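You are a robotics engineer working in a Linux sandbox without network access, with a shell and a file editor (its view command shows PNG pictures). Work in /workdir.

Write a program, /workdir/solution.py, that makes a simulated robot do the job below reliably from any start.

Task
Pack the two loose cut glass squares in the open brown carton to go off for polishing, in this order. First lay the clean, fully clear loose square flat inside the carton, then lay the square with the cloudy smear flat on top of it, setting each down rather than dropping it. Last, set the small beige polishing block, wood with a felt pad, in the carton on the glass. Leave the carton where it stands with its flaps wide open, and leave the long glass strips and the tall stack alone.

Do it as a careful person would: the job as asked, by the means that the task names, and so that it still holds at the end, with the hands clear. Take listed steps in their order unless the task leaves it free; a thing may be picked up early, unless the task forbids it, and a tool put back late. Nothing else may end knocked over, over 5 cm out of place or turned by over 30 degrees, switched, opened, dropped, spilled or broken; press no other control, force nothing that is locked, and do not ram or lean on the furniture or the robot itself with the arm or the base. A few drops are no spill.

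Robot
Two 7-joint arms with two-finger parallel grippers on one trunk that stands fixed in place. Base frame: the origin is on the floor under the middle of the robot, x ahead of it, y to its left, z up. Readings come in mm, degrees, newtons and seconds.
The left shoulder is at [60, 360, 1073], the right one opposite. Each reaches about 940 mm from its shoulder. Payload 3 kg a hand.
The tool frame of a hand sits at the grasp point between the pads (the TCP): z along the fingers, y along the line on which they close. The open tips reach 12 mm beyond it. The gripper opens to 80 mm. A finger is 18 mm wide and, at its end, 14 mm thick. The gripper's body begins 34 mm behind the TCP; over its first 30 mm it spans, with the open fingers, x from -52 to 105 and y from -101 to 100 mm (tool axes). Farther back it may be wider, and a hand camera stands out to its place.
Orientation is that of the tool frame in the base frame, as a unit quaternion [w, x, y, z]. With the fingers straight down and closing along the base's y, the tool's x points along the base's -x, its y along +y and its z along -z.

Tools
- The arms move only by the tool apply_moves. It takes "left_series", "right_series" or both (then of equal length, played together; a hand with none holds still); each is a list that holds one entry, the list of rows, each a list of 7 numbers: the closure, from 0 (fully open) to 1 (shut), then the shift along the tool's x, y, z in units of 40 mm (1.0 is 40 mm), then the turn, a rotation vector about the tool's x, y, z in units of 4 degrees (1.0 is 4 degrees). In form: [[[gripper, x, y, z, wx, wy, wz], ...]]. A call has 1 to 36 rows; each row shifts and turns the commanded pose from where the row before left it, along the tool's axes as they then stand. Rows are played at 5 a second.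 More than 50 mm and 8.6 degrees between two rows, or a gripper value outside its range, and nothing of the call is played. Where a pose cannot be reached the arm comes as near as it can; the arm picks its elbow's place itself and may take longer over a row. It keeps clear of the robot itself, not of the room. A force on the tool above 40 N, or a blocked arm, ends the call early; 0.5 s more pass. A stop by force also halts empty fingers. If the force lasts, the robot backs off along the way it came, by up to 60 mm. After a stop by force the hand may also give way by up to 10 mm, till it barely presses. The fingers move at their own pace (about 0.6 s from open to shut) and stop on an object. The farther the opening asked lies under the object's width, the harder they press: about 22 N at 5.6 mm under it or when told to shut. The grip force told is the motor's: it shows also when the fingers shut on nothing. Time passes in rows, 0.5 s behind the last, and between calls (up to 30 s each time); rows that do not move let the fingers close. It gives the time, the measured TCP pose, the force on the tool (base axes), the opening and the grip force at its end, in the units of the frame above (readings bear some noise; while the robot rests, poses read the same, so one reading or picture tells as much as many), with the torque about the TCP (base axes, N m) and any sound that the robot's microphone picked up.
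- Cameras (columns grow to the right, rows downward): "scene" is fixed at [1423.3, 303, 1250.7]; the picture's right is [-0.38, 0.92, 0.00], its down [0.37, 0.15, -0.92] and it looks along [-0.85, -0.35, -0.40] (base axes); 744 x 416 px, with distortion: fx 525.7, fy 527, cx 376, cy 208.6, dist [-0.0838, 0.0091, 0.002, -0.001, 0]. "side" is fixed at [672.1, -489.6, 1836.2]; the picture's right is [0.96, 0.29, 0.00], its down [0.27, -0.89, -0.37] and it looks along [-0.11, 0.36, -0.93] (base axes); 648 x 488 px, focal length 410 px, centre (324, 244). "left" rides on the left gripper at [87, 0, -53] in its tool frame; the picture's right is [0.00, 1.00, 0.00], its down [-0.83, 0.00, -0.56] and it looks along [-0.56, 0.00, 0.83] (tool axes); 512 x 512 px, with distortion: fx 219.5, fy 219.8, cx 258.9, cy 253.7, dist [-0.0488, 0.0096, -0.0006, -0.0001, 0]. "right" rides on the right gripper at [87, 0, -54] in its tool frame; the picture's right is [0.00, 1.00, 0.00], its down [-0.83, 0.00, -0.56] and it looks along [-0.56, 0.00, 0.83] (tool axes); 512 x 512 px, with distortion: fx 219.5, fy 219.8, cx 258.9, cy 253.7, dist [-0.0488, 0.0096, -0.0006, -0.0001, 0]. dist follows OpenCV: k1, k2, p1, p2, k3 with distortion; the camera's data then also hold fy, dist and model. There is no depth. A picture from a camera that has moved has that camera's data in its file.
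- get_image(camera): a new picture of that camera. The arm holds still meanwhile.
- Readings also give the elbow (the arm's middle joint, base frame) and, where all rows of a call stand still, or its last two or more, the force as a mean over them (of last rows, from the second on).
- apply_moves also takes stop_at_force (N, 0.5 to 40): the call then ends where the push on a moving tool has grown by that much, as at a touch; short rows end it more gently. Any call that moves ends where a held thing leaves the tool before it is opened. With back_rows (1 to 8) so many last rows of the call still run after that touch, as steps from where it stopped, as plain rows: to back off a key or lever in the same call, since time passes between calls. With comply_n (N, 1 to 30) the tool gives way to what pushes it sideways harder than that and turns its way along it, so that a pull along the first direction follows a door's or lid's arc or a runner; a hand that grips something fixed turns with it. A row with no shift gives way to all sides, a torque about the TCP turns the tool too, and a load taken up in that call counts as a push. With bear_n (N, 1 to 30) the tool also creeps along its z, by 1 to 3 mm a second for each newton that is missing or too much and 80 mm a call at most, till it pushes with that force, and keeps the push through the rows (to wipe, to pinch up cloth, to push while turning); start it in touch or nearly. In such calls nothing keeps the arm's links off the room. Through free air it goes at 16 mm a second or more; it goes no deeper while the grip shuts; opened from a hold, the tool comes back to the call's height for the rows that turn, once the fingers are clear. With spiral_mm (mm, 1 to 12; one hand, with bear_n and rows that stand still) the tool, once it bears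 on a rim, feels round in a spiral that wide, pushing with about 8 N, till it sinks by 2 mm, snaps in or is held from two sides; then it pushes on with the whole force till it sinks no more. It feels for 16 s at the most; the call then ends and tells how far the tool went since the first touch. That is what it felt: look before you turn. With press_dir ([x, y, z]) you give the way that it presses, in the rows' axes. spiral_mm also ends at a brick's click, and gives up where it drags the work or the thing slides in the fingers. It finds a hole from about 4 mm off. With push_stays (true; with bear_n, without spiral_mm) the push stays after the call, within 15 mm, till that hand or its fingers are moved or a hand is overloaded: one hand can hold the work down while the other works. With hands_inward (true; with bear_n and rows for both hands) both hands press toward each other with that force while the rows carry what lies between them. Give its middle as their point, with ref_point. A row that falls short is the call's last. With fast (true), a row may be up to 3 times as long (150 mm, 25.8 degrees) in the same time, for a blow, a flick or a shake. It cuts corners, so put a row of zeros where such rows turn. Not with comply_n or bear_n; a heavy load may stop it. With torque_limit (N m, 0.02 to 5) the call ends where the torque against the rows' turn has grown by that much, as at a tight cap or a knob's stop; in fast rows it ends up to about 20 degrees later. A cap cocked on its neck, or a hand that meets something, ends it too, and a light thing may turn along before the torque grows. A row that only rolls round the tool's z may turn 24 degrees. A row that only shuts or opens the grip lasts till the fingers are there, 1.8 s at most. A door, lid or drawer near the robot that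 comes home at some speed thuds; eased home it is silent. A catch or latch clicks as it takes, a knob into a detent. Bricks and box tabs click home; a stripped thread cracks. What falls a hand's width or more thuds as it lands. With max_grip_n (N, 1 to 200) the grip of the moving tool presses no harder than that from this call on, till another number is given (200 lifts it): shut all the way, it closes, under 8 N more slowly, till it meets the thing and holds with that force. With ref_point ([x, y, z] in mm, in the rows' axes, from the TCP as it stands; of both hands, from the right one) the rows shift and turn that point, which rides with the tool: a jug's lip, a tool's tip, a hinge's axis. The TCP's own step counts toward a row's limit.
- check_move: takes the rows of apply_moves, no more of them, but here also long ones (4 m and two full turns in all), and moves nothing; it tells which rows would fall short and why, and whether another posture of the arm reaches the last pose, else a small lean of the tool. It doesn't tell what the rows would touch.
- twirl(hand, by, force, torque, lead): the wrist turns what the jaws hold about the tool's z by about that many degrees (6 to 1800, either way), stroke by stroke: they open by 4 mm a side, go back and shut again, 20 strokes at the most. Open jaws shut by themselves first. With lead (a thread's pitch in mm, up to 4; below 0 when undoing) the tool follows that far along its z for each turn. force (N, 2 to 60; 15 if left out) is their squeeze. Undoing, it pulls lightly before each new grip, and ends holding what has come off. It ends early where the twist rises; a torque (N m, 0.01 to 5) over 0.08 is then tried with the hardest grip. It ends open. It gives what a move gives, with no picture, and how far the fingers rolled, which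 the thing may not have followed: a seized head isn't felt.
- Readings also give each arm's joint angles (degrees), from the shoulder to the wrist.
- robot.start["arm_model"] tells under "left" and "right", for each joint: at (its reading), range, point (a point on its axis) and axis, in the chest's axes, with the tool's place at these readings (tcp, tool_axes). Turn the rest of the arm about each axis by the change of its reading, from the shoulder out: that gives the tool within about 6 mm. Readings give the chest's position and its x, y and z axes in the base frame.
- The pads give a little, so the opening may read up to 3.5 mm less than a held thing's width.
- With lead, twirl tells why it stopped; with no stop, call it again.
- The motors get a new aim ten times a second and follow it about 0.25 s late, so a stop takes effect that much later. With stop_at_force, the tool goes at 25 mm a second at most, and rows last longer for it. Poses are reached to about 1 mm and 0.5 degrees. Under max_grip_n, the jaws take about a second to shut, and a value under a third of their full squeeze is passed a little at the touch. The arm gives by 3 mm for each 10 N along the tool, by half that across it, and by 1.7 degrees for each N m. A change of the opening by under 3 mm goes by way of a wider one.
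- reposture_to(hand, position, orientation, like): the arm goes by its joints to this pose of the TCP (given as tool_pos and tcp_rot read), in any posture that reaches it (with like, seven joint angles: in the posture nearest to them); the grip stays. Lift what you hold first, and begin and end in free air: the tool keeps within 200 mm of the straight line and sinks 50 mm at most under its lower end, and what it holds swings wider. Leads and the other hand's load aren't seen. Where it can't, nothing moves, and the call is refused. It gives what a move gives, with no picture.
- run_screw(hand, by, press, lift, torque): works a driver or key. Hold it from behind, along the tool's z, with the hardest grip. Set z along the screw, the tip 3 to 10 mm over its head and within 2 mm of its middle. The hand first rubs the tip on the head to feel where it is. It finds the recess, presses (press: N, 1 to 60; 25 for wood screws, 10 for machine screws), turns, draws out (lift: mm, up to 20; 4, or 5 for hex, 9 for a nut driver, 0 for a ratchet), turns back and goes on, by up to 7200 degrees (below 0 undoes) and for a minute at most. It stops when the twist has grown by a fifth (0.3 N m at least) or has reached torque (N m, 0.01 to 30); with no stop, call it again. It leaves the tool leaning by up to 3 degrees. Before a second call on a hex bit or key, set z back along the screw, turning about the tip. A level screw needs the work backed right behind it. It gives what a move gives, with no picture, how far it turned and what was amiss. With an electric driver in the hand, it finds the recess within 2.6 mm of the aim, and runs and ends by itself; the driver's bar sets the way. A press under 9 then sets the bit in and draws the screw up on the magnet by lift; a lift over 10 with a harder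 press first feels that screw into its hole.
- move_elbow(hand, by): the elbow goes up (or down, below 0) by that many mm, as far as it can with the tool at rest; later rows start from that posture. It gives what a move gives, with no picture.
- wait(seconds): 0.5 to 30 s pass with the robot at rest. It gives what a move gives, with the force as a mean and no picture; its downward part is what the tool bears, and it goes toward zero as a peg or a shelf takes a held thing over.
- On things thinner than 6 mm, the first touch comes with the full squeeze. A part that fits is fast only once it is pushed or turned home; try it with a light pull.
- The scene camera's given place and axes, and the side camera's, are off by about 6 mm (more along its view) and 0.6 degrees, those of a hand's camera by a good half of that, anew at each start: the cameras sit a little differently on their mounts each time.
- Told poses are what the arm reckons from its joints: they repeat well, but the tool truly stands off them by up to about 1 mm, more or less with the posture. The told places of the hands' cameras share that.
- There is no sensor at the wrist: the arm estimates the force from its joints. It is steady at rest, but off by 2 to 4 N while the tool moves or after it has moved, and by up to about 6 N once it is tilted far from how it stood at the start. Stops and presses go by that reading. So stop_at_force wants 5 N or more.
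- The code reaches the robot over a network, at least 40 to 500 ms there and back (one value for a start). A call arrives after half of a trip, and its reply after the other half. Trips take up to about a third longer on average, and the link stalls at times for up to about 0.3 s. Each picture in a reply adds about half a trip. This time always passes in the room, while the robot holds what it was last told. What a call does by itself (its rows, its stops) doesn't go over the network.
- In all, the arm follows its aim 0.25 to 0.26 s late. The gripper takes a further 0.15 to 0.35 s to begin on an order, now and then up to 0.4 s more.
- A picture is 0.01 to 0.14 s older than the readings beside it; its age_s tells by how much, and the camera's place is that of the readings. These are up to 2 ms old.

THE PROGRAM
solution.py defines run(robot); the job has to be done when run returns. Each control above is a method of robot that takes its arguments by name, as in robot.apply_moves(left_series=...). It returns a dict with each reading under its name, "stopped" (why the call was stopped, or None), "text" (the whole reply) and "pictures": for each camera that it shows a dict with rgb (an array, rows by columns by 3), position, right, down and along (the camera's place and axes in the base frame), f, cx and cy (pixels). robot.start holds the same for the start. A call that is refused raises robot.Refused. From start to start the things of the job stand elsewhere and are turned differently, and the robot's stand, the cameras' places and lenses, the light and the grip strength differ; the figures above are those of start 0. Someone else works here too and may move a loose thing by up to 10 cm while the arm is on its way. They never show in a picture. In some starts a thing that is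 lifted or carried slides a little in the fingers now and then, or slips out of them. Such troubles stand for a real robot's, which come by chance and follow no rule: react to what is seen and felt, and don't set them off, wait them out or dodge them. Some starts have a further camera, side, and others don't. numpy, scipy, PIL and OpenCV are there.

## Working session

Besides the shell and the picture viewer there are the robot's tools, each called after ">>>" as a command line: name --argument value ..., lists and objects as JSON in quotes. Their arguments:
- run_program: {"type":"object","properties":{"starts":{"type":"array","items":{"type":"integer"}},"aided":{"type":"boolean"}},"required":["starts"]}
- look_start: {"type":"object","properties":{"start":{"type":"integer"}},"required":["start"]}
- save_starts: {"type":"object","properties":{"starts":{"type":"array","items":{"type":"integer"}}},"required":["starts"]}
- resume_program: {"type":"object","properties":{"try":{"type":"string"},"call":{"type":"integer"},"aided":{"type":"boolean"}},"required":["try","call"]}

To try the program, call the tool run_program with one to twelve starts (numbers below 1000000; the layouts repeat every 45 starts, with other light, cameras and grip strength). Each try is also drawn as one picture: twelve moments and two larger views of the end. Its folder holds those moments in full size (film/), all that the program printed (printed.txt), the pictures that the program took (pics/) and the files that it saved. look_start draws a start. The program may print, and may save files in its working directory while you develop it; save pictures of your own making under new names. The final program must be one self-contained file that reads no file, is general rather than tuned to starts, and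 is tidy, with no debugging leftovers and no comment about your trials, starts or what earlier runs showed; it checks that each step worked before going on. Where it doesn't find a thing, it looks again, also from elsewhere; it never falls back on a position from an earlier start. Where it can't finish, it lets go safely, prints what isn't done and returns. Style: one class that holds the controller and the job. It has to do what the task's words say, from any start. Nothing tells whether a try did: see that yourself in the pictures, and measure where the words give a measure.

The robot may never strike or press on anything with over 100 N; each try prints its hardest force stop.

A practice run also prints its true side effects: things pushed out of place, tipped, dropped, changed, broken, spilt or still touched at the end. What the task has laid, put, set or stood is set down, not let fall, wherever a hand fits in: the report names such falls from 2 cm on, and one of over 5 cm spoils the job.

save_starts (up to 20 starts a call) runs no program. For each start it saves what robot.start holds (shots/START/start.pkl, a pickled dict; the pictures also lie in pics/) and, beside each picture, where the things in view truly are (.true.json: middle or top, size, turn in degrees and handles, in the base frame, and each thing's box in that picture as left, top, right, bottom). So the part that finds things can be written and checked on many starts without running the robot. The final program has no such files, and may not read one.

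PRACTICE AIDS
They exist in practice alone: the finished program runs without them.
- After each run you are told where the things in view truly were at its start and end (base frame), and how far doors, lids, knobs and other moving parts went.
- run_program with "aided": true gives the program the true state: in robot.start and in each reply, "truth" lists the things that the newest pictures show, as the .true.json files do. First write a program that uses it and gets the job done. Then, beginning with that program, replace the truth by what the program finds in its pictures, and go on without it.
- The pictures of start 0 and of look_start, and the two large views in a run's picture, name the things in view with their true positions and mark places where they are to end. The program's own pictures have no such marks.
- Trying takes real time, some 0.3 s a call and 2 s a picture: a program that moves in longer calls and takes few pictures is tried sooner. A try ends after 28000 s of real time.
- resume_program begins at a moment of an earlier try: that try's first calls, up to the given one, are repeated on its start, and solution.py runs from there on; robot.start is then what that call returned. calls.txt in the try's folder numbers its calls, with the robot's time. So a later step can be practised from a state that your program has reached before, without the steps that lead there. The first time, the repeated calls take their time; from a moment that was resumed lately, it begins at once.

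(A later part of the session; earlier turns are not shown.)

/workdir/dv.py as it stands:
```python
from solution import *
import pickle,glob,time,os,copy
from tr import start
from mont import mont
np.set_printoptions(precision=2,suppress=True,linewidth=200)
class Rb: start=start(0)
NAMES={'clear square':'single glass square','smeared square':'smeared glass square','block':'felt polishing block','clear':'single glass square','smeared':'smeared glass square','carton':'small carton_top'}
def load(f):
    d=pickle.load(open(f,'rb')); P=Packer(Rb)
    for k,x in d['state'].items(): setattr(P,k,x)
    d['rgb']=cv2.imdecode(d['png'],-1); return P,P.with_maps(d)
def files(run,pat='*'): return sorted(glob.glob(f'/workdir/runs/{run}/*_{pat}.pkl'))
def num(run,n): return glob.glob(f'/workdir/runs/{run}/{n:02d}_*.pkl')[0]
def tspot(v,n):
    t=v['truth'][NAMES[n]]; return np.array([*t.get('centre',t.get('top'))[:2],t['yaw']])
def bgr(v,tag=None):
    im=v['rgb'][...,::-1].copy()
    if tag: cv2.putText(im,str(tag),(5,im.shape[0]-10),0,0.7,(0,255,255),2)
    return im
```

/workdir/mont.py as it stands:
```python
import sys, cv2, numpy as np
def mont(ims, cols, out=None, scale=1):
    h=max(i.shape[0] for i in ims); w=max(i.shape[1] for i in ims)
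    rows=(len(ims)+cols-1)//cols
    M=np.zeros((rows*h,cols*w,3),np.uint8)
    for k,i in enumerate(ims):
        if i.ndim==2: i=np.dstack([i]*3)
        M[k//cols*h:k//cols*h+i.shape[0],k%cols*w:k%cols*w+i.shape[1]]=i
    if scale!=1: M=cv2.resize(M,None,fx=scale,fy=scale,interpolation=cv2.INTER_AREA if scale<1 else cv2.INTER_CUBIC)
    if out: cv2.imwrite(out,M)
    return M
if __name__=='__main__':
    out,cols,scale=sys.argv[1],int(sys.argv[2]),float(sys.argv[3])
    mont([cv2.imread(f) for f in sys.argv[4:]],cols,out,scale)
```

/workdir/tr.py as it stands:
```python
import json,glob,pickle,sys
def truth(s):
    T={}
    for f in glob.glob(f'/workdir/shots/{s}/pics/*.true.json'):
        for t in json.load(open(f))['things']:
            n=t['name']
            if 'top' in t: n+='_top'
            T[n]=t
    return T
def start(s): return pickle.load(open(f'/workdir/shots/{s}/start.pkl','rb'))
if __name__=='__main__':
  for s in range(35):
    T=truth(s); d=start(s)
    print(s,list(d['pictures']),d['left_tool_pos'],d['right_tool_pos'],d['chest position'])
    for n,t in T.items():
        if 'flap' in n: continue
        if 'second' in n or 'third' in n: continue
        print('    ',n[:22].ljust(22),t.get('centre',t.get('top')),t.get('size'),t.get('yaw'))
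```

>>> run_program --starts '[48,50,51,52,53,54,55,56,57,58]' --aided true

```text
start 48: the program ran to its end; ended at 337 s after 123 calls; force stops 0; side effects: none; picture: runs/026_start48/film.png
truly, at the start (base frame, mm): single glass square middle [730.0, -243.0, 802.0], turned -58.0 degrees; small carton top [889.0, 190.0, 804.0], turned -10.0 degrees; smeared glass square middle [600.0, -407.0, 802.0], turned -168.0 degrees; felt polishing block middle [859.0, 336.0, 815.0], turned -44.0 degrees; first square of the single glass strip middle [552.0, -47.0, 802.0], turned -91.0 degrees; second square of the single glass strip middle [661.0, -49.0, 802.0], turned -91.0 degrees; carton front flap middle [873.0, 95.0, 886.0], turned to 150.0 degrees (shut 0.0, open 150.0); third square of the single glass strip middle [770.0, -51.0, 802.0], turned -91.0 degrees; first square of the left glass strip middle [806.0, -388.0, 802.0], turned -90.0 degrees; carton back flap middle [905.0, 285.0, 886.0], turned to 150.0 degrees (shut 0.0, open 150.0)
truly, at the end (base frame, mm): single glass square middle [905.0, 186.0, 806.0], turned -100.0 degrees; small carton top [890.0, 190.0, 804.0], turned -10.0 degrees; smeared glass square middle [905.0, 187.0, 811.0], turned 170.0 degrees; felt polishing block middle [876.0, 195.0, 829.0], turned -135.0 degrees; first square of the single glass strip middle [552.0, -47.0, 802.0], turned -91.0 degrees; second square of the single glass strip middle [661.0, -49.0, 802.0], turned -91.0 degrees; first square of the middle glass strip middle [806.0, -498.0, 802.0], turned -90.0 degrees; first square of the left glass strip middle [806.0, -388.0, 802.0], turned -90.0 degrees; carton front flap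 middle [873.0, 95.0, 886.0], turned to 150.0 degrees (shut 0.0, open 150.0)
truly, parts that move: carton front flap turns from 0 (shut) to 150 (open) degrees: 150 at the start, 150 to 150 on the way, 150 at the end; carton back flap turns from 0 (shut) to 150 (open) degrees: 150 at the start, 150 to 150 on the way, 150 at the end

start 50: the program ran to its end; ended at 268 s after 112 calls; force stops 0; side effects: none; picture: runs/026_start50/film.png
truly, at the start (base frame, mm): single glass square middle [687.0, -226.0, 802.0], turned 111.0 degrees; small carton top [571.0, 246.0, 804.0], turned 52.0 degrees; smeared glass square middle [549.0, -465.0, 802.0], turned -85.0 degrees; felt polishing block middle [768.0, 417.0, 815.0], turned 28.0 degrees; carton back flap middle [495.0, 305.0, 886.0], turned to 150.0 degrees (shut 0.0, open 150.0); carton front flap middle [647.0, 187.0, 886.0], turned to 150.0 degrees (shut 0.0, open 150.0); small carton middle [571.0, 246.0, 835.0], turned 52.0 degrees; first square of the single glass strip middle [502.0, -47.0, 802.0], turned -91.0 degrees; second square of the single glass strip middle [611.0, -49.0, 802.0], turned -91.0 degrees; first square of the left glass strip middle [756.0, -388.0, 802.0], turned -90.0 degrees; third square of the single glass strip middle [720.0, -51.0, 802.0], turned -91.0 degrees
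truly, at the end (base frame, mm): single glass square middle [581.0, 259.0, 806.0], turned 143.0 degrees; small carton top [572.0, 247.0, 804.0], turned 52.0 degrees; smeared glass square middle [582.0, 258.0, 811.0], turned -37.0 degrees; felt polishing block middle [856.0, 406.0, 815.0], turned 28.0 degrees; carton back flap middle [495.0, 305.0, 886.0], turned to 150.0 degrees (shut 0.0, open 150.0); carton front flap middle [648.0, 188.0, 886.0], turned to 150.0 degrees (shut 0.0, open 150.0); small carton middle [572.0, 247.0, 835.0], turned 52.0 degrees; first square of the single glass strip middle [502.0, -47.0, 802.0], turned -91.0 degrees; first square of the middle glass strip middle [756.0, -498.0, 802.0], turned -90.0 degrees; first square of the left glass strip middle [756.0, -388.0, 802.0], turned -90.0 degrees; second square of the single glass strip middle [611.0, -49.0, 802.0], turned -91.0 degrees; first square of the right glass strip middle [757.0, -608.0, 802.0], turned -90.0 degrees; third square of the single glass strip middle [720.0, -51.0, 802.0], turned -91.0 degrees
truly, parts that move: carton back flap turns from 0 (shut) to 150 (open) degrees: 150 at the start, 150 to 150 on the way, 150 at the end; carton front flap turns from 0 (shut) to 150 (open) degrees: 150 at the start, 150 to 150 on the way, 150 at the end
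A step failed: the block is not between the fingers.

start 51: the program ran to its end; ended at 252 s after 114 calls; force stops 0; side effects: none; picture: runs/026_start51/film.png
truly, at the start (base frame, mm): single glass square middle [541.0, -138.0, 802.0], turned 137.0 degrees; small carton top [668.0, 164.0, 804.0], turned -26.0 degrees; smeared glass square middle [555.0, -359.0, 802.0], turned 0.0 degrees; felt polishing block middle [628.0, 379.0, 815.0], turned 35.0 degrees; carton back flap middle [711.0, 250.0, 886.0], turned to 150.0 degrees (shut 0.0, open 150.0); carton front flap middle [625.0, 77.0, 886.0], turned to 150.0 degrees (shut 0.0, open 150.0); small carton middle [668.0, 164.0, 835.0], turned -26.0 degrees; first square of the left glass strip middle [756.0, -338.0, 802.0], turned -90.0 degrees; second square of the single glass strip middle [611.0, 1.0, 802.0], turned -91.0 degrees; first square of the middle glass strip middle [756.0, -448.0, 802.0], turned -90.0 degrees; third square of the single glass strip middle [720.0, -1.0, 802.0], turned -91.0 degrees; second square of the left glass strip middle [865.0, -338.0, 802.0], turned -90.0 degrees; first square of the single glass strip middle [502.0, 3.0, 802.0], turned -91.0 degrees
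truly, at the end (base frame, mm): single glass square middle [683.0, 155.0, 806.0], turned 154.0 degrees; small carton top [670.0, 163.0, 804.0], turned -26.0 degrees; smeared glass square middle [683.0, 156.0, 811.0], turned -26.0 degrees; felt polishing block middle [684.0, 171.0, 829.0], turned -116.0 degrees; carton front flap middle [628.0, 76.0, 886.0], turned to 150.0 degrees (shut 0.0, open 150.0); carton back flap middle [712.0, 250.0, 886.0], turned to 150.0 degrees (shut 0.0, open 150.0); small carton middle [670.0, 163.0, 835.0], turned -26.0 degrees; first square of the single glass strip middle [502.0, 3.0, 802.0], turned -91.0 degrees; second square of the single glass strip middle [611.0, 1.0, 802.0], turned -91.0 degrees; first square of the middle glass strip middle [756.0, -448.0, 802.0], turned -90.0 degrees; first square of the right glass strip middle [757.0, -558.0, 802.0], turned -90.0 degrees; first square of the left glass strip middle [756.0, -338.0, 802.0], turned -90.0 degrees; third square of the single glass strip middle [720.0, -1.0, 802.0], turned -91.0 degrees
truly, parts that move: carton back flap turns from 0 (shut) to 150 (open) degrees: 150 at the start, 150 to 150 on the way, 150 at the end; carton front flap turns from 0 (shut) to 150 (open) degrees: 150 at the start, 150 to 150 on the way, 150 at the end

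start 52: the program ran to its end; ended at 265 s after 113 calls; force stops 0; side effects: none; picture: runs/026_start52/film.png
truly, at the start (base frame, mm): single glass square middle [644.0, -219.0, 802.0], turned 74.0 degrees; small carton top [699.0, 203.0, 804.0], turned 147.0 degrees; smeared glass square middle [610.0, -564.0, 802.0], turned -24.0 degrees; felt polishing block middle [745.0, 405.0, 815.0], turned 143.0 degrees; carton back flap middle [647.0, 122.0, 886.0], turned to 150.0 degrees (shut 0.0, open 150.0); small carton middle [699.0, 203.0, 835.0], turned 147.0 degrees; carton front flap middle [751.0, 284.0, 886.0], turned to 150.0 degrees (shut 0.0, open 150.0); first square of the single glass strip middle [602.0, 3.0, 802.0], turned -91.0 degrees; second square of the single glass strip middle [711.0, 1.0, 802.0], turned -91.0 degrees; first square of the left glass strip middle [856.0, -338.0, 802.0], turned -90.0 degrees; third square of the single glass strip middle [820.0, -1.0, 802.0], turned -91.0 degrees; first square of the middle glass strip middle [856.0, -448.0, 802.0], turned -90.0 degrees
truly, at the end (base frame, mm): single glass square middle [714.0, 194.0, 806.0], turned 57.0 degrees; small carton top [701.0, 202.0, 804.0], turned 147.0 degrees; smeared glass square middle [714.0, 194.0, 811.0], turned -33.0 degrees; felt polishing block middle [700.0, 190.0, 829.0], turned 58.0 degrees; carton back flap middle [648.0, 121.0, 886.0], turned to 150.0 degrees (shut 0.0, open 150.0); carton front flap middle [753.0, 283.0, 886.0], turned to 150.0 degrees (shut 0.0, open 150.0); small carton middle [701.0, 202.0, 835.0], turned 147.0 degrees; first square of the single glass strip middle [602.0, 3.0, 802.0],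 turned -91.0 degrees; second square of the single glass strip middle [711.0, 1.0, 802.0], turned -91.0 degrees
truly, parts that move: carton back flap turns from 0 (shut) to 150 (open) degrees: 150 at the start, 150 to 150 on the way, 150 at the end; carton front flap turns from 0 (shut) to 150 (open) degrees: 150 at the start, 150 to 150 on the way, 150 at the end

start 53: the program ran to its end; ended at 527 s after 270 calls; force stops 0; side effects: none; picture: runs/026_start53/film.png
truly, at the start (base frame, mm): single glass square middle [581.0, -121.0, 802.0], turned 83.0 degrees; small carton top [664.0, 236.0, 804.0], turned 101.0 degrees; smeared glass square middle [573.0, -466.0, 802.0], turned 127.0 degrees; felt polishing block middle [779.0, 520.0, 815.0], turned -164.0 degrees; carton back flap middle [569.0, 218.0, 886.0], turned to 150.0 degrees (shut 0.0, open 150.0); small carton middle [664.0, 236.0, 835.0], turned 101.0 degrees; carton front flap middle [759.0, 254.0, 886.0], turned to 150.0 degrees (shut 0.0, open 150.0); second square of the single glass strip middle [611.0, 1.0, 802.0], turned -91.0 degrees; first square of the single glass strip middle [502.0, 3.0, 802.0], turned -91.0 degrees; third square of the single glass strip middle [720.0, -1.0, 802.0], turned -91.0 degrees; first square of the left glass strip middle [756.0, -338.0, 802.0], turned -90.0 degrees; fourth square of the single glass strip middle [829.0, -2.0, 802.0], turned -91.0 degrees
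truly, at the end (base frame, mm): single glass square middle [662.0, 252.0, 806.0], turned -169.0 degrees; small carton top [664.0, 237.0, 804.0], turned 101.0 degrees; smeared glass square middle [573.0, -466.0, 802.0], turned 127.0 degrees; felt polishing block middle [779.0, 520.0, 815.0], turned -164.0 degrees; carton back flap middle [569.0, 219.0, 886.0], turned to 150.0 degrees (shut 0.0, open 150.0); small carton middle [664.0, 237.0, 835.0], turned 101.0 degrees; carton front flap middle [758.0, 255.0, 886.0], turned to 150.0 degrees (shut 0.0, open 150.0); first square of the single glass strip middle [502.0, 3.0, 802.0], turned -91.0 degrees; second square of the single glass strip middle [611.0, 1.0, 802.0], turned -91.0 degrees; first square of the middle glass strip middle [749.0, -433.0, 802.0], turned -91.0 degrees; first square of the right glass strip middle [755.0, -555.0, 802.0], turned -90.0 degrees; first square of the left glass strip middle [756.0, -324.0, 802.0], turned -91.0 degrees; third square of the single glass strip middle [720.0, -1.0, 802.0], turned -91.0 degrees
truly, parts that move: carton back flap turns from 0 (shut) to 150 (open) degrees: 150 at the start, 150 to 150 on the way, 150 at the end; carton front flap turns from 0 (shut) to 150 (open) degrees: 150 at the start, 150 to 150 on the way, 150 at the end
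A step failed: the clear square could not be found.
A step failed: the clear square could not be found.
A step failed: the clear square could not be found.
A step failed: the clear square could not be found.
Stopped, as the clear square could not be packed. Not packed: clear square, smeared square, block.

start 54: the program ran to its end; ended at 314 s after 116 calls; force stops 0; side effects: none; picture: runs/026_start54/film.png
truly, at the start (base frame, mm): single glass square middle [508.0, -266.0, 802.0], turned 114.0 degrees; small carton top [886.0, 199.0, 804.0], turned 9.0 degrees; smeared glass square middle [578.0, -450.0, 802.0], turned -177.0 degrees; felt polishing block middle [743.0, 502.0, 815.0], turned -95.0 degrees; carton back flap middle [870.0, 294.0, 886.0], turned to 150.0 degrees (shut 0.0, open 150.0); first square of the left glass strip middle [756.0, -338.0, 802.0], turned -90.0 degrees; first square of the single glass strip middle [502.0, 3.0, 802.0], turned -91.0 degrees; second square of the single glass strip middle [611.0, 1.0, 802.0], turned -91.0 degrees; carton front flap middle [902.0, 104.0, 886.0], turned to 150.0 degrees (shut 0.0, open 150.0); first square of the middle glass strip middle [756.0, -448.0, 802.0], turned -90.0 degrees; small carton middle [886.0, 199.0, 835.0], turned 9.0 degrees; third square of the single glass strip middle [720.0, -1.0, 802.0], turned -91.0 degrees
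truly, at the end (base frame, mm): single glass square middle [902.0, 200.0, 806.0], turned 99.0 degrees; small carton top [887.0, 199.0, 804.0], turned 9.0 degrees; smeared glass square middle [902.0, 199.0, 811.0], turned -171.0 degrees; felt polishing block middle [875.0, 202.0, 829.0], turned -59.0 degrees; first square of the single glass strip middle [502.0, 3.0, 802.0], turned -91.0 degrees; second square of the single glass strip middle [611.0, 1.0, 802.0], turned -91.0 degrees; first square of the middle glass strip middle [756.0, -448.0, 802.0], turned -90.0 degrees; first square of the right glass strip middle [757.0, -558.0, 802.0], turned -90.0 degrees; first square of the left glass strip middle [756.0, -338.0, 802.0], turned -90.0 degrees; third square of the single glass strip middle [720.0, -1.0, 802.0], turned -91.0 degrees; carton back flap middle [871.0, 294.0, 886.0], turned to 150.0 degrees (shut 0.0, open 150.0)
truly, parts that move: carton back flap turns from 0 (shut) to 150 (open) degrees: 150 at the start, 150 to 150 on the way, 150 at the end; carton front flap turns from 0 (shut) to 150 (open) degrees: 150 at the start, 150 to 150 on the way, 150 at the end

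start 55: the program ran to its end; ended at 469 s after 246 calls; force stops 0; side effects: none; picture: runs/026_start55/film.png
truly, at the start (base frame, mm): single glass square middle [557.0, -218.0, 802.0], turned -111.0 degrees; small carton top [608.0, 188.0, 804.0], turned -102.0 degrees; smeared glass square middle [624.0, -438.0, 802.0], turned 111.0 degrees; felt polishing block middle [701.0, 362.0, 815.0], turned -103.0 degrees; carton back flap middle [702.0, 169.0, 886.0], turned to 150.0 degrees (shut 0.0, open 150.0); carton front flap middle [514.0, 207.0, 886.0], turned to 150.0 degrees (shut 0.0, open 150.0); small carton middle [608.0, 188.0, 835.0], turned -102.0 degrees; second square of the single glass strip middle [611.0, -49.0, 802.0], turned -91.0 degrees; first square of the single glass strip middle [502.0, -47.0, 802.0], turned -91.0 degrees; third square of the single glass strip middle [720.0, -51.0, 802.0], turned -91.0 degrees; fourth square of the single glass strip middle [829.0, -52.0, 802.0], turned -91.0 degrees; first square of the left glass strip middle [756.0, -388.0, 802.0], turned -90.0 degrees
truly, at the end (base frame, mm): single glass square middle [612.0, 204.0, 806.0], turned -12.0 degrees; small carton top [608.0, 189.0, 804.0], turned -102.0 degrees; smeared glass square middle [624.0, -438.0, 802.0], turned 111.0 degrees; felt polishing block middle [701.0, 362.0, 815.0], turned -103.0 degrees; carton front flap middle [514.0, 208.0, 886.0], turned to 150.0 degrees (shut 0.0, open 150.0); small carton middle [608.0, 189.0, 835.0], turned -102.0 degrees; carton back flap middle [703.0, 170.0, 886.0], turned to 150.0 degrees (shut 0.0, open 150.0); first square of the single glass strip middle [502.0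, -47.0, 802.0], turned -91.0 degrees; first square of the middle glass strip middle [756.0, -498.0, 802.0], turned -90.0 degrees; first square of the left glass strip middle [756.0, -388.0, 802.0], turned -90.0 degrees; second square of the single glass strip middle [611.0, -49.0, 802.0], turned -91.0 degrees; first square of the right glass strip middle [757.0, -608.0, 802.0], turned -90.0 degrees; third square of the single glass strip middle [720.0, -51.0, 802.0], turned -91.0 degrees
truly, parts that move: carton back flap turns from 0 (shut) to 150 (open) degrees: 150 at the start, 150 to 150 on the way, 150 at the end; carton front flap turns from 0 (shut) to 150 (open) degrees: 150 at the start, 150 to 150 on the way, 150 at the end
A step failed: the clear square could not be found.
A step failed: the clear square could not be found.
A step failed: the clear square could not be found.
A step failed: the clear square could not be found.
Stopped, as the clear square could not be packed. Not packed: clear square, smeared square, block.

start 56: the program ran to its end; ended at 274 s after 116 calls; force stops 0; side effects: none; picture: runs/026_start56/film.png
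truly, at the start (base frame, mm): single glass square middle [761.0, -111.0, 802.0], turned 14.0 degrees; small carton top [931.0, 441.0, 804.0], turned 136.0 degrees; smeared glass square middle [631.0, -364.0, 802.0], turned -79.0 degrees; felt polishing block middle [716.0, 541.0, 815.0], turned 12.0 degrees; first square of the single glass strip middle [552.0, 53.0, 802.0], turned -91.0 degrees; second square of the single glass strip middle [661.0, 51.0, 802.0], turned -91.0 degrees
truly, at the end (base frame, mm): single glass square middle [944.0, 429.0, 806.0], turned -42.0 degrees; small carton top [932.0, 439.0, 804.0], turned 138.0 degrees; smeared glass square middle [942.0, 427.0, 811.0], turned -132.0 degrees; felt polishing block middle [921.0, 445.0, 829.0], turned -155.0 degrees; first square of the single glass strip middle [552.0, 53.0, 802.0], turned -91.0 degrees; second square of the single glass strip middle [661.0, 51.0, 802.0], turned -91.0 degrees; first square of the middle glass strip middle [806.0, -398.0, 802.0], turned -90.0 degrees; first square of the right glass strip middle [807.0, -508.0, 802.0], turned -90.0 degrees; third square of the single glass strip middle [770.0, 49.0, 802.0], turned -91.0 degrees; carton back flap middle [867.0, 367.0, 886.0], turned to 150.0 degrees (shut 0.0, open 150.0)
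truly, parts that move: carton back flap turns from 0 (shut) to 150 (open) degrees: 150 at the start, 150 to 150 on the way, 150 at the end; carton front flap turns from 0 (shut) to 150 (open) degrees: 150 at the start, 150 to 150 on the way, 150 at the end

start 57: the program ran to its end; ended at 319 s after 126 calls; force stops 0; side effects: none; picture: runs/026_start57/film.png
truly, at the start (base frame, mm): single glass square middle [635.0, -282.0, 802.0], turned 72.0 degrees; small carton top [857.0, 351.0, 804.0], turned 27.0 degrees; smeared glass square middle [677.0, -430.0, 802.0], turned 5.0 degrees; felt polishing block middle [677.0, 467.0, 815.0], turned 165.0 degrees; carton back flap middle [813.0, 436.0, 886.0], turned to 150.0 degrees (shut 0.0, open 150.0); first square of the single glass strip middle [602.0, 3.0, 802.0], turned -91.0 degrees; carton front flap middle [902.0, 265.0, 886.0], turned to 150.0 degrees (shut 0.0, open 150.0); small carton middle [857.0, 351.0, 835.0], turned 27.0 degrees; second square of the single glass strip middle [711.0, 1.0, 802.0], turned -91.0 degrees
truly, at the end (base frame, mm): single glass square middle [872.0, 358.0, 806.0], turned 117.0 degrees; small carton top [858.0, 352.0, 804.0], turned 27.0 degrees; smeared glass square middle [871.0, 358.0, 811.0], turned 27.0 degrees; felt polishing block middle [855.0, 345.0, 829.0], turned 97.0 degrees; first square of the single glass strip middle [602.0, 3.0, 802.0], turned -91.0 degrees; second square of the single glass strip middle [711.0, 1.0, 802.0], turned -91.0 degrees; carton back flap middle [814.0, 437.0, 886.0], turned to 150.0 degrees (shut 0.0, open 150.0)
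truly, parts that move: carton back flap turns from 0 (shut) to 150 (open) degrees: 150 at the start, 150 to 150 on the way, 150 at the end; carton front flap turns from 0 (shut) to 150 (open) degrees: 150 at the start, 150 to 150 on the way, 150 at the end
A step failed: the block is not between the fingers.

start 58: the program ran to its end; ended at 309 s after 123 calls; force stops 0; side effects: none; picture: runs/026_start58/film.png
truly, at the start (base frame, mm): single glass square middle [570.0, -272.0, 802.0], turned 130.0 degrees; small carton top [741.0, 267.0, 804.0], turned -152.0 degrees; smeared glass square middle [593.0, -466.0, 802.0], turned 76.0 degrees; felt polishing block middle [617.0, 490.0, 815.0], turned 76.0 degrees; carton front flap middle [696.0, 352.0, 886.0], turned to 150.0 degrees (shut 0.0, open 150.0); first square of the left glass strip middle [806.0, -338.0, 802.0], turned -90.0 degrees; first square of the middle glass strip middle [806.0, -448.0, 802.0], turned -90.0 degrees; carton back flap middle [786.0, 182.0, 886.0], turned to 150.0 degrees (shut 0.0, open 150.0); small carton middle [741.0, 267.0, 835.0], turned -152.0 degrees; first square of the single glass strip middle [552.0, 3.0, 802.0], turned -91.0 degrees; second square of the single glass strip middle [661.0, 1.0, 802.0], turned -91.0 degrees; second square of the left glass strip middle [915.0, -338.0, 802.0], turned -90.0 degrees; first square of the right glass strip middle [807.0, -558.0, 802.0], turned -90.0 degrees; third square of the single glass strip middle [770.0, -1.0, 802.0], turned -91.0 degrees; second square of the middle glass strip middle [915.0, -447.0, 802.0], turned -90.0 degrees
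truly, at the end (base frame, mm): single glass square middle [757.0, 273.0, 806.0], turned -152.0 degrees; small carton top [743.0, 267.0, 804.0], turned -152.0 degrees; smeared glass square middle [757.0, 274.0, 811.0], turned 118.0 degrees; felt polishing block middle [753.0, 264.0, 829.0], turned -63.0 degrees; carton front flap middle [698.0, 353.0, 886.0], turned to 150.0 degrees (shut 0.0, open 150.0); carton back flap middle [788.0, 182.0, 886.0], turned to 150.0 degrees (shut 0.0, open 150.0); first square of the single glass strip middle [552.0, 3.0, 802.0], turned -91.0 degrees; small carton middle [743.0, 267.0, 835.0], turned -152.0 degrees; second square of the single glass strip middle [661.0, 1.0, 802.0], turned -91.0 degrees; first square of the middle glass strip middle [806.0, -448.0, 802.0], turned -90.0 degrees; first square of the right glass strip middle [807.0, -558.0, 802.0], turned -90.0 degrees; first square of the left glass strip middle [806.0, -338.0, 802.0], turned -90.0 degrees; third square of the single glass strip middle [770.0, -1.0, 802.0], turned -91.0 degrees
truly, parts that move: carton front flap turns from 0 (shut) to 150 (open) degrees: 150 at the start, 150 to 150 on the way, 150 at the end; carton back flap turns from 0 (shut) to 150 (open) degrees: 150 at the start, 150 to 150 on the way, 150 at the end
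```

```bash
cd /workdir; grep -h "there\|PACKED" runs/026_start5[35]/log.txt | grep -B1 PACKED | head -12; sed -n '/^setting/,$p' runs/026_start50/log.txt | cut -c1-150; sed -n '/^setting/,$p' runs/026_start57/log.txt | cut -c1-150; grep -n "^square\|^touch plan\|A step" runs/026_start53/log.txt | cut -c1-150; ls runs/026_start50 | tr '\n' ' '
```

```text
   there [1.8 2.5 3.  4.2] [ 1.2 -4.2  9. ] # 16
PACKED clear square False [0, [804.0, 809.0]]
   there [-0.2  1.3  5.8 11.2] [  2.5 -13.8  -0.2] # 17
PACKED clear square False [0, [804.0, 809.0]]
--
   there [-1.4  2.3  4.7  6.6] [ 1.3 -4.1  5.3] # 53
PACKED clear square False [0, [804.0, 809.0]]
   there [-0.7  1.2  4.8 11.9] [  2.7 -15.8  -0.1] # 54
PACKED clear square False [0, [804.0, 809.0]]
   there [-2.   2.6  4.9  6.4] [ 2.  -4.2  4.9] # 75
PACKED clear square False [0, [804.0, 809.0]]
   there [-2.8 -1.4  5.8 12.4] [ 0.6 -4.3 -0. ] # 76
setting 1.9 None [  6.2   3.    5.    6.8  -6.4 270.6   0.   -0.    0.3   0.1]
   fit block block_in 0.46 [-0.7 -0.2 -0.5] # 28
setting 1.9 [767.3 416.8  27.5] [  6.2   3.    5.    6.8  -6.4 270.6   0.   -0.    0.3   0.1]
   fit block block_in 0.11 [ 3.7 -4.1 -7.4] # 29
pack_   t 255 inhand [-68.7 -50.5   6.2] yaw 28.0 tilt 0 [800.0, 830.0] carton [ 0.2  0.2 -0.5] op 80.0 st 643
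pack_   t 257 inhand [-68.6 -50.7   6.1] yaw 28.0 tilt 0 [800.0, 830.0] carton [ 0.2  0.2 -0.5] op 0.0 st 643
A step failed: the block is not between the fingers.
withd   t 260 inhand [-73.6 -50.6 136.4] yaw 28.0 tilt 0 [800.0, 830.0] carton [ 0.2  0.2 -0.5] op 0.0 st 655
   fit carton carton_in 0.38 [-0.3 -0.2  0.4] # 30
   there [ 8.8 11.6 12.  12.5] [-275.4 -149.2   24.4] # 30
PACKED block True [0, [800.0, 830.0]]
end t 268.4 calls 112
setting 3.2 None [ 5.9  3.4  4.  -5.1 11.7 90.1 -0.  -0.  -1.2  0.6]
   fit block block_in 0.44 [ 1.  -0.7 -0.3] # 26
setting 3.3 [678.  466.3 -15.3] [-0.2  3.   5.  -7.3 11.7 90.5  0.2 -0.  -2.5 -1.4]
   fit block block_in 0.07 [-6.  17.3 -3.8] # 27
pack_   t 219 inhand [-73.1  54.5   5.9] yaw 167.0 tilt 0 [800.0, 830.0] carton [-0.2  1.  -0.3] op 79.7 st 557
pack_   t 221 inhand [-73.1  54.5   5.9] yaw 167.0 tilt 0 [800.0, 830.0] carton [-0.2  1.  -0.3] op 0.0 st 557
A step failed: the block is not between the fingers.
withd   t 224 inhand [-77.4  54.8 135.5] yaw 167.0 tilt 0 [800.0, 830.0] carton [-0.2  1.  -0.3] op 0.0 st 571
   fit carton carton_in 0.35 [ 0.4 -1.   0.2] # 28
   there [10.9 13.1 14.9 14.9] [ 109.6 -143.2   40. ] # 28
PACKED block False [0, [800.0, 830.0]]
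   fit carton carton_in 0.34 [ 0.2 -1.1  0.2] # 29
   there [10.5 12.8 14.8 15. ] [ 109.3 -143.2   40.1] # 29
PACKED block False [0, [800.0, 830.0]]
setting 3.1 None [ 7.8  3.5  3.6 -3.1 11.5 90.1  0.  -0.  -1.5 -0.4]
   fit block block_in 0.38 [ 1.4 -1.  -0.7] # 30
setting 38.1 [763.4 499.  -13.7] [-32.    2.6  -4.9   2.1  -3.2 304.2  10.3   0.3  -6.7  -2.1]
   touch z 844.6 [0.2, 3.3, -0.6]
   fit block block_in 0.36 [ 0.1 -3.2  0.3] # 31
   drag z 844.2 [3.1, -0.3, 5.6]
   fit block block_in 0.48 [ 0.2 -0.4  0.3] # 32
setting 3.0 [724.2 560.6 -19.7] [  0.    2.2   6.6  -6.2  -4.4 250.1  -0.    0.   -1.7  -0.4]
   fit block block_in 0.44 [ 1.4 -0.5 -0.1] # 33
pack_   t 291 inhand [-1.1  0.3 13.2] yaw 160.0 tilt 0 [800.0, 830.0] carton [-0.2  1.1 -0.2] op 79.9 st 627
pack_   t 293 inhand [-1.   0.4 13.1] yaw 160.0 tilt 0 [800.0, 830.0] carton [-0.2  1.1 -0.2] op 54.4 st 627
pack_   t 298 inhand [-1.3  0.1 16.2] yaw 97.0 tilt 0 [890.0, 921.0] carton [-0.2  1.1 -0.2] op 54.2 st 710
pack_   t 302 inhand [-1.2 -0.2 16.7] yaw 97.0 tilt 1 [815.0, 846.0] carton [-0.2  1.1 -0.2] op 54.2 st 711
pack_ T t 304 inhand [-1.5  0.2 16.8] yaw 97.0 tilt 1 [814.0, 845.0] carton [-0.2  1.1 -0.2] op 54.2 st 711
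pack_   t 306 inhand [-1.8  0.1 16.1] yaw 97.0 tilt 0 [814.0, 844.0] carton [-0.2  1.1 -0.2] op 64.3 st 711
pack_   t 308 inhand [-8.4  1.9 92.4] yaw 97.0 tilt 0 [814.0, 844.0] carton [-0.2  1.1 -0.2] op 64.3 st 711
   fit carton carton_in 0.37 [ 0.1 -0.6  0.3] # 34
   there [ 8.7 13.1 14.8 14.8] [16.1 12.7 20.3] # 34
PACKED block True [0, [814.0, 844.0]]
end t 319.2 calls 126
6:square clear square [ 581.6 -121.3   83.5] err [ 0.6 -0.3  0.5] expected [ 581.8 -121.2   83.4] # 10
7:touch plan [ 581.6 -121.3   83.5] [ 467.4 -121.3   83.5] yaw 0 pitch 14 st 539
11:square clear square [ 468.6 -121.    83.2] err [0.6 0.  0.2] expected [ 467.9 -122.    83.5] # 12
36:square clear square [ 757.2 -557.6   90. ] err [  95.2 -809.6  -11. ] expected [ 468.6 -121.    83.2] # 29
37:touch plan [ 757.2 -557.6   90. ] [ 530.  -225.6   79.3] yaw -50 pitch 14 st 690
41:A step failed: the clear square could not be found.
49:A step failed: the clear square could not be found.
57:A step failed: the clear square could not be found.
65:A step failed: the clear square could not be found.
01_overlook.pkl 02_overlook.pkl 03_overlook.pkl 04_overlook.pkl 05_overlook.pkl 06_overlook.pkl 07_find_squares.pkl 08_find_squares.pkl 09_look_into_carton.pkl 10_find_square.pkl 11_slide.pkl 12_find_square.pkl 13_slide.pkl 14_find_square.pkl 15_pack_square.pkl 16_stand_square.pkl 17_stand_square.pkl 18_look_into_carton.pkl 19_find_square.pkl 20_slide.pkl 21_find_square.pkl 22_slide.pkl 23_find_square.pkl 24_pack_square.pkl 25_stand_square.pkl 26_stand_square.pkl 27_look_into_carton.pkl 28_reach_block.pkl 29_reach_block.pkl 30_look_into_carton.pkl calls.txt film film.png log.txt pics printed.txt solution.py 
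```

```bash
cd /workdir; cat > q1.py <<'E'
from dv import *
ims=[]
for f in files('026_start53','look_into_carton')[1:3]+files('026_start55','look_into_carton')[1:3]+files('026_start50','look_into_carton')[-3:]+files('026_start50','reach_block')[-1:]:
    P,v=load(f); ims.append(bgr(v,f.split('/')[-2][4:]+' '+f.split('/')[-1][:2]))
mont(ims,4,'v/a.png',0.9)
E
python3 q1.py
```

```text
(no output)
```

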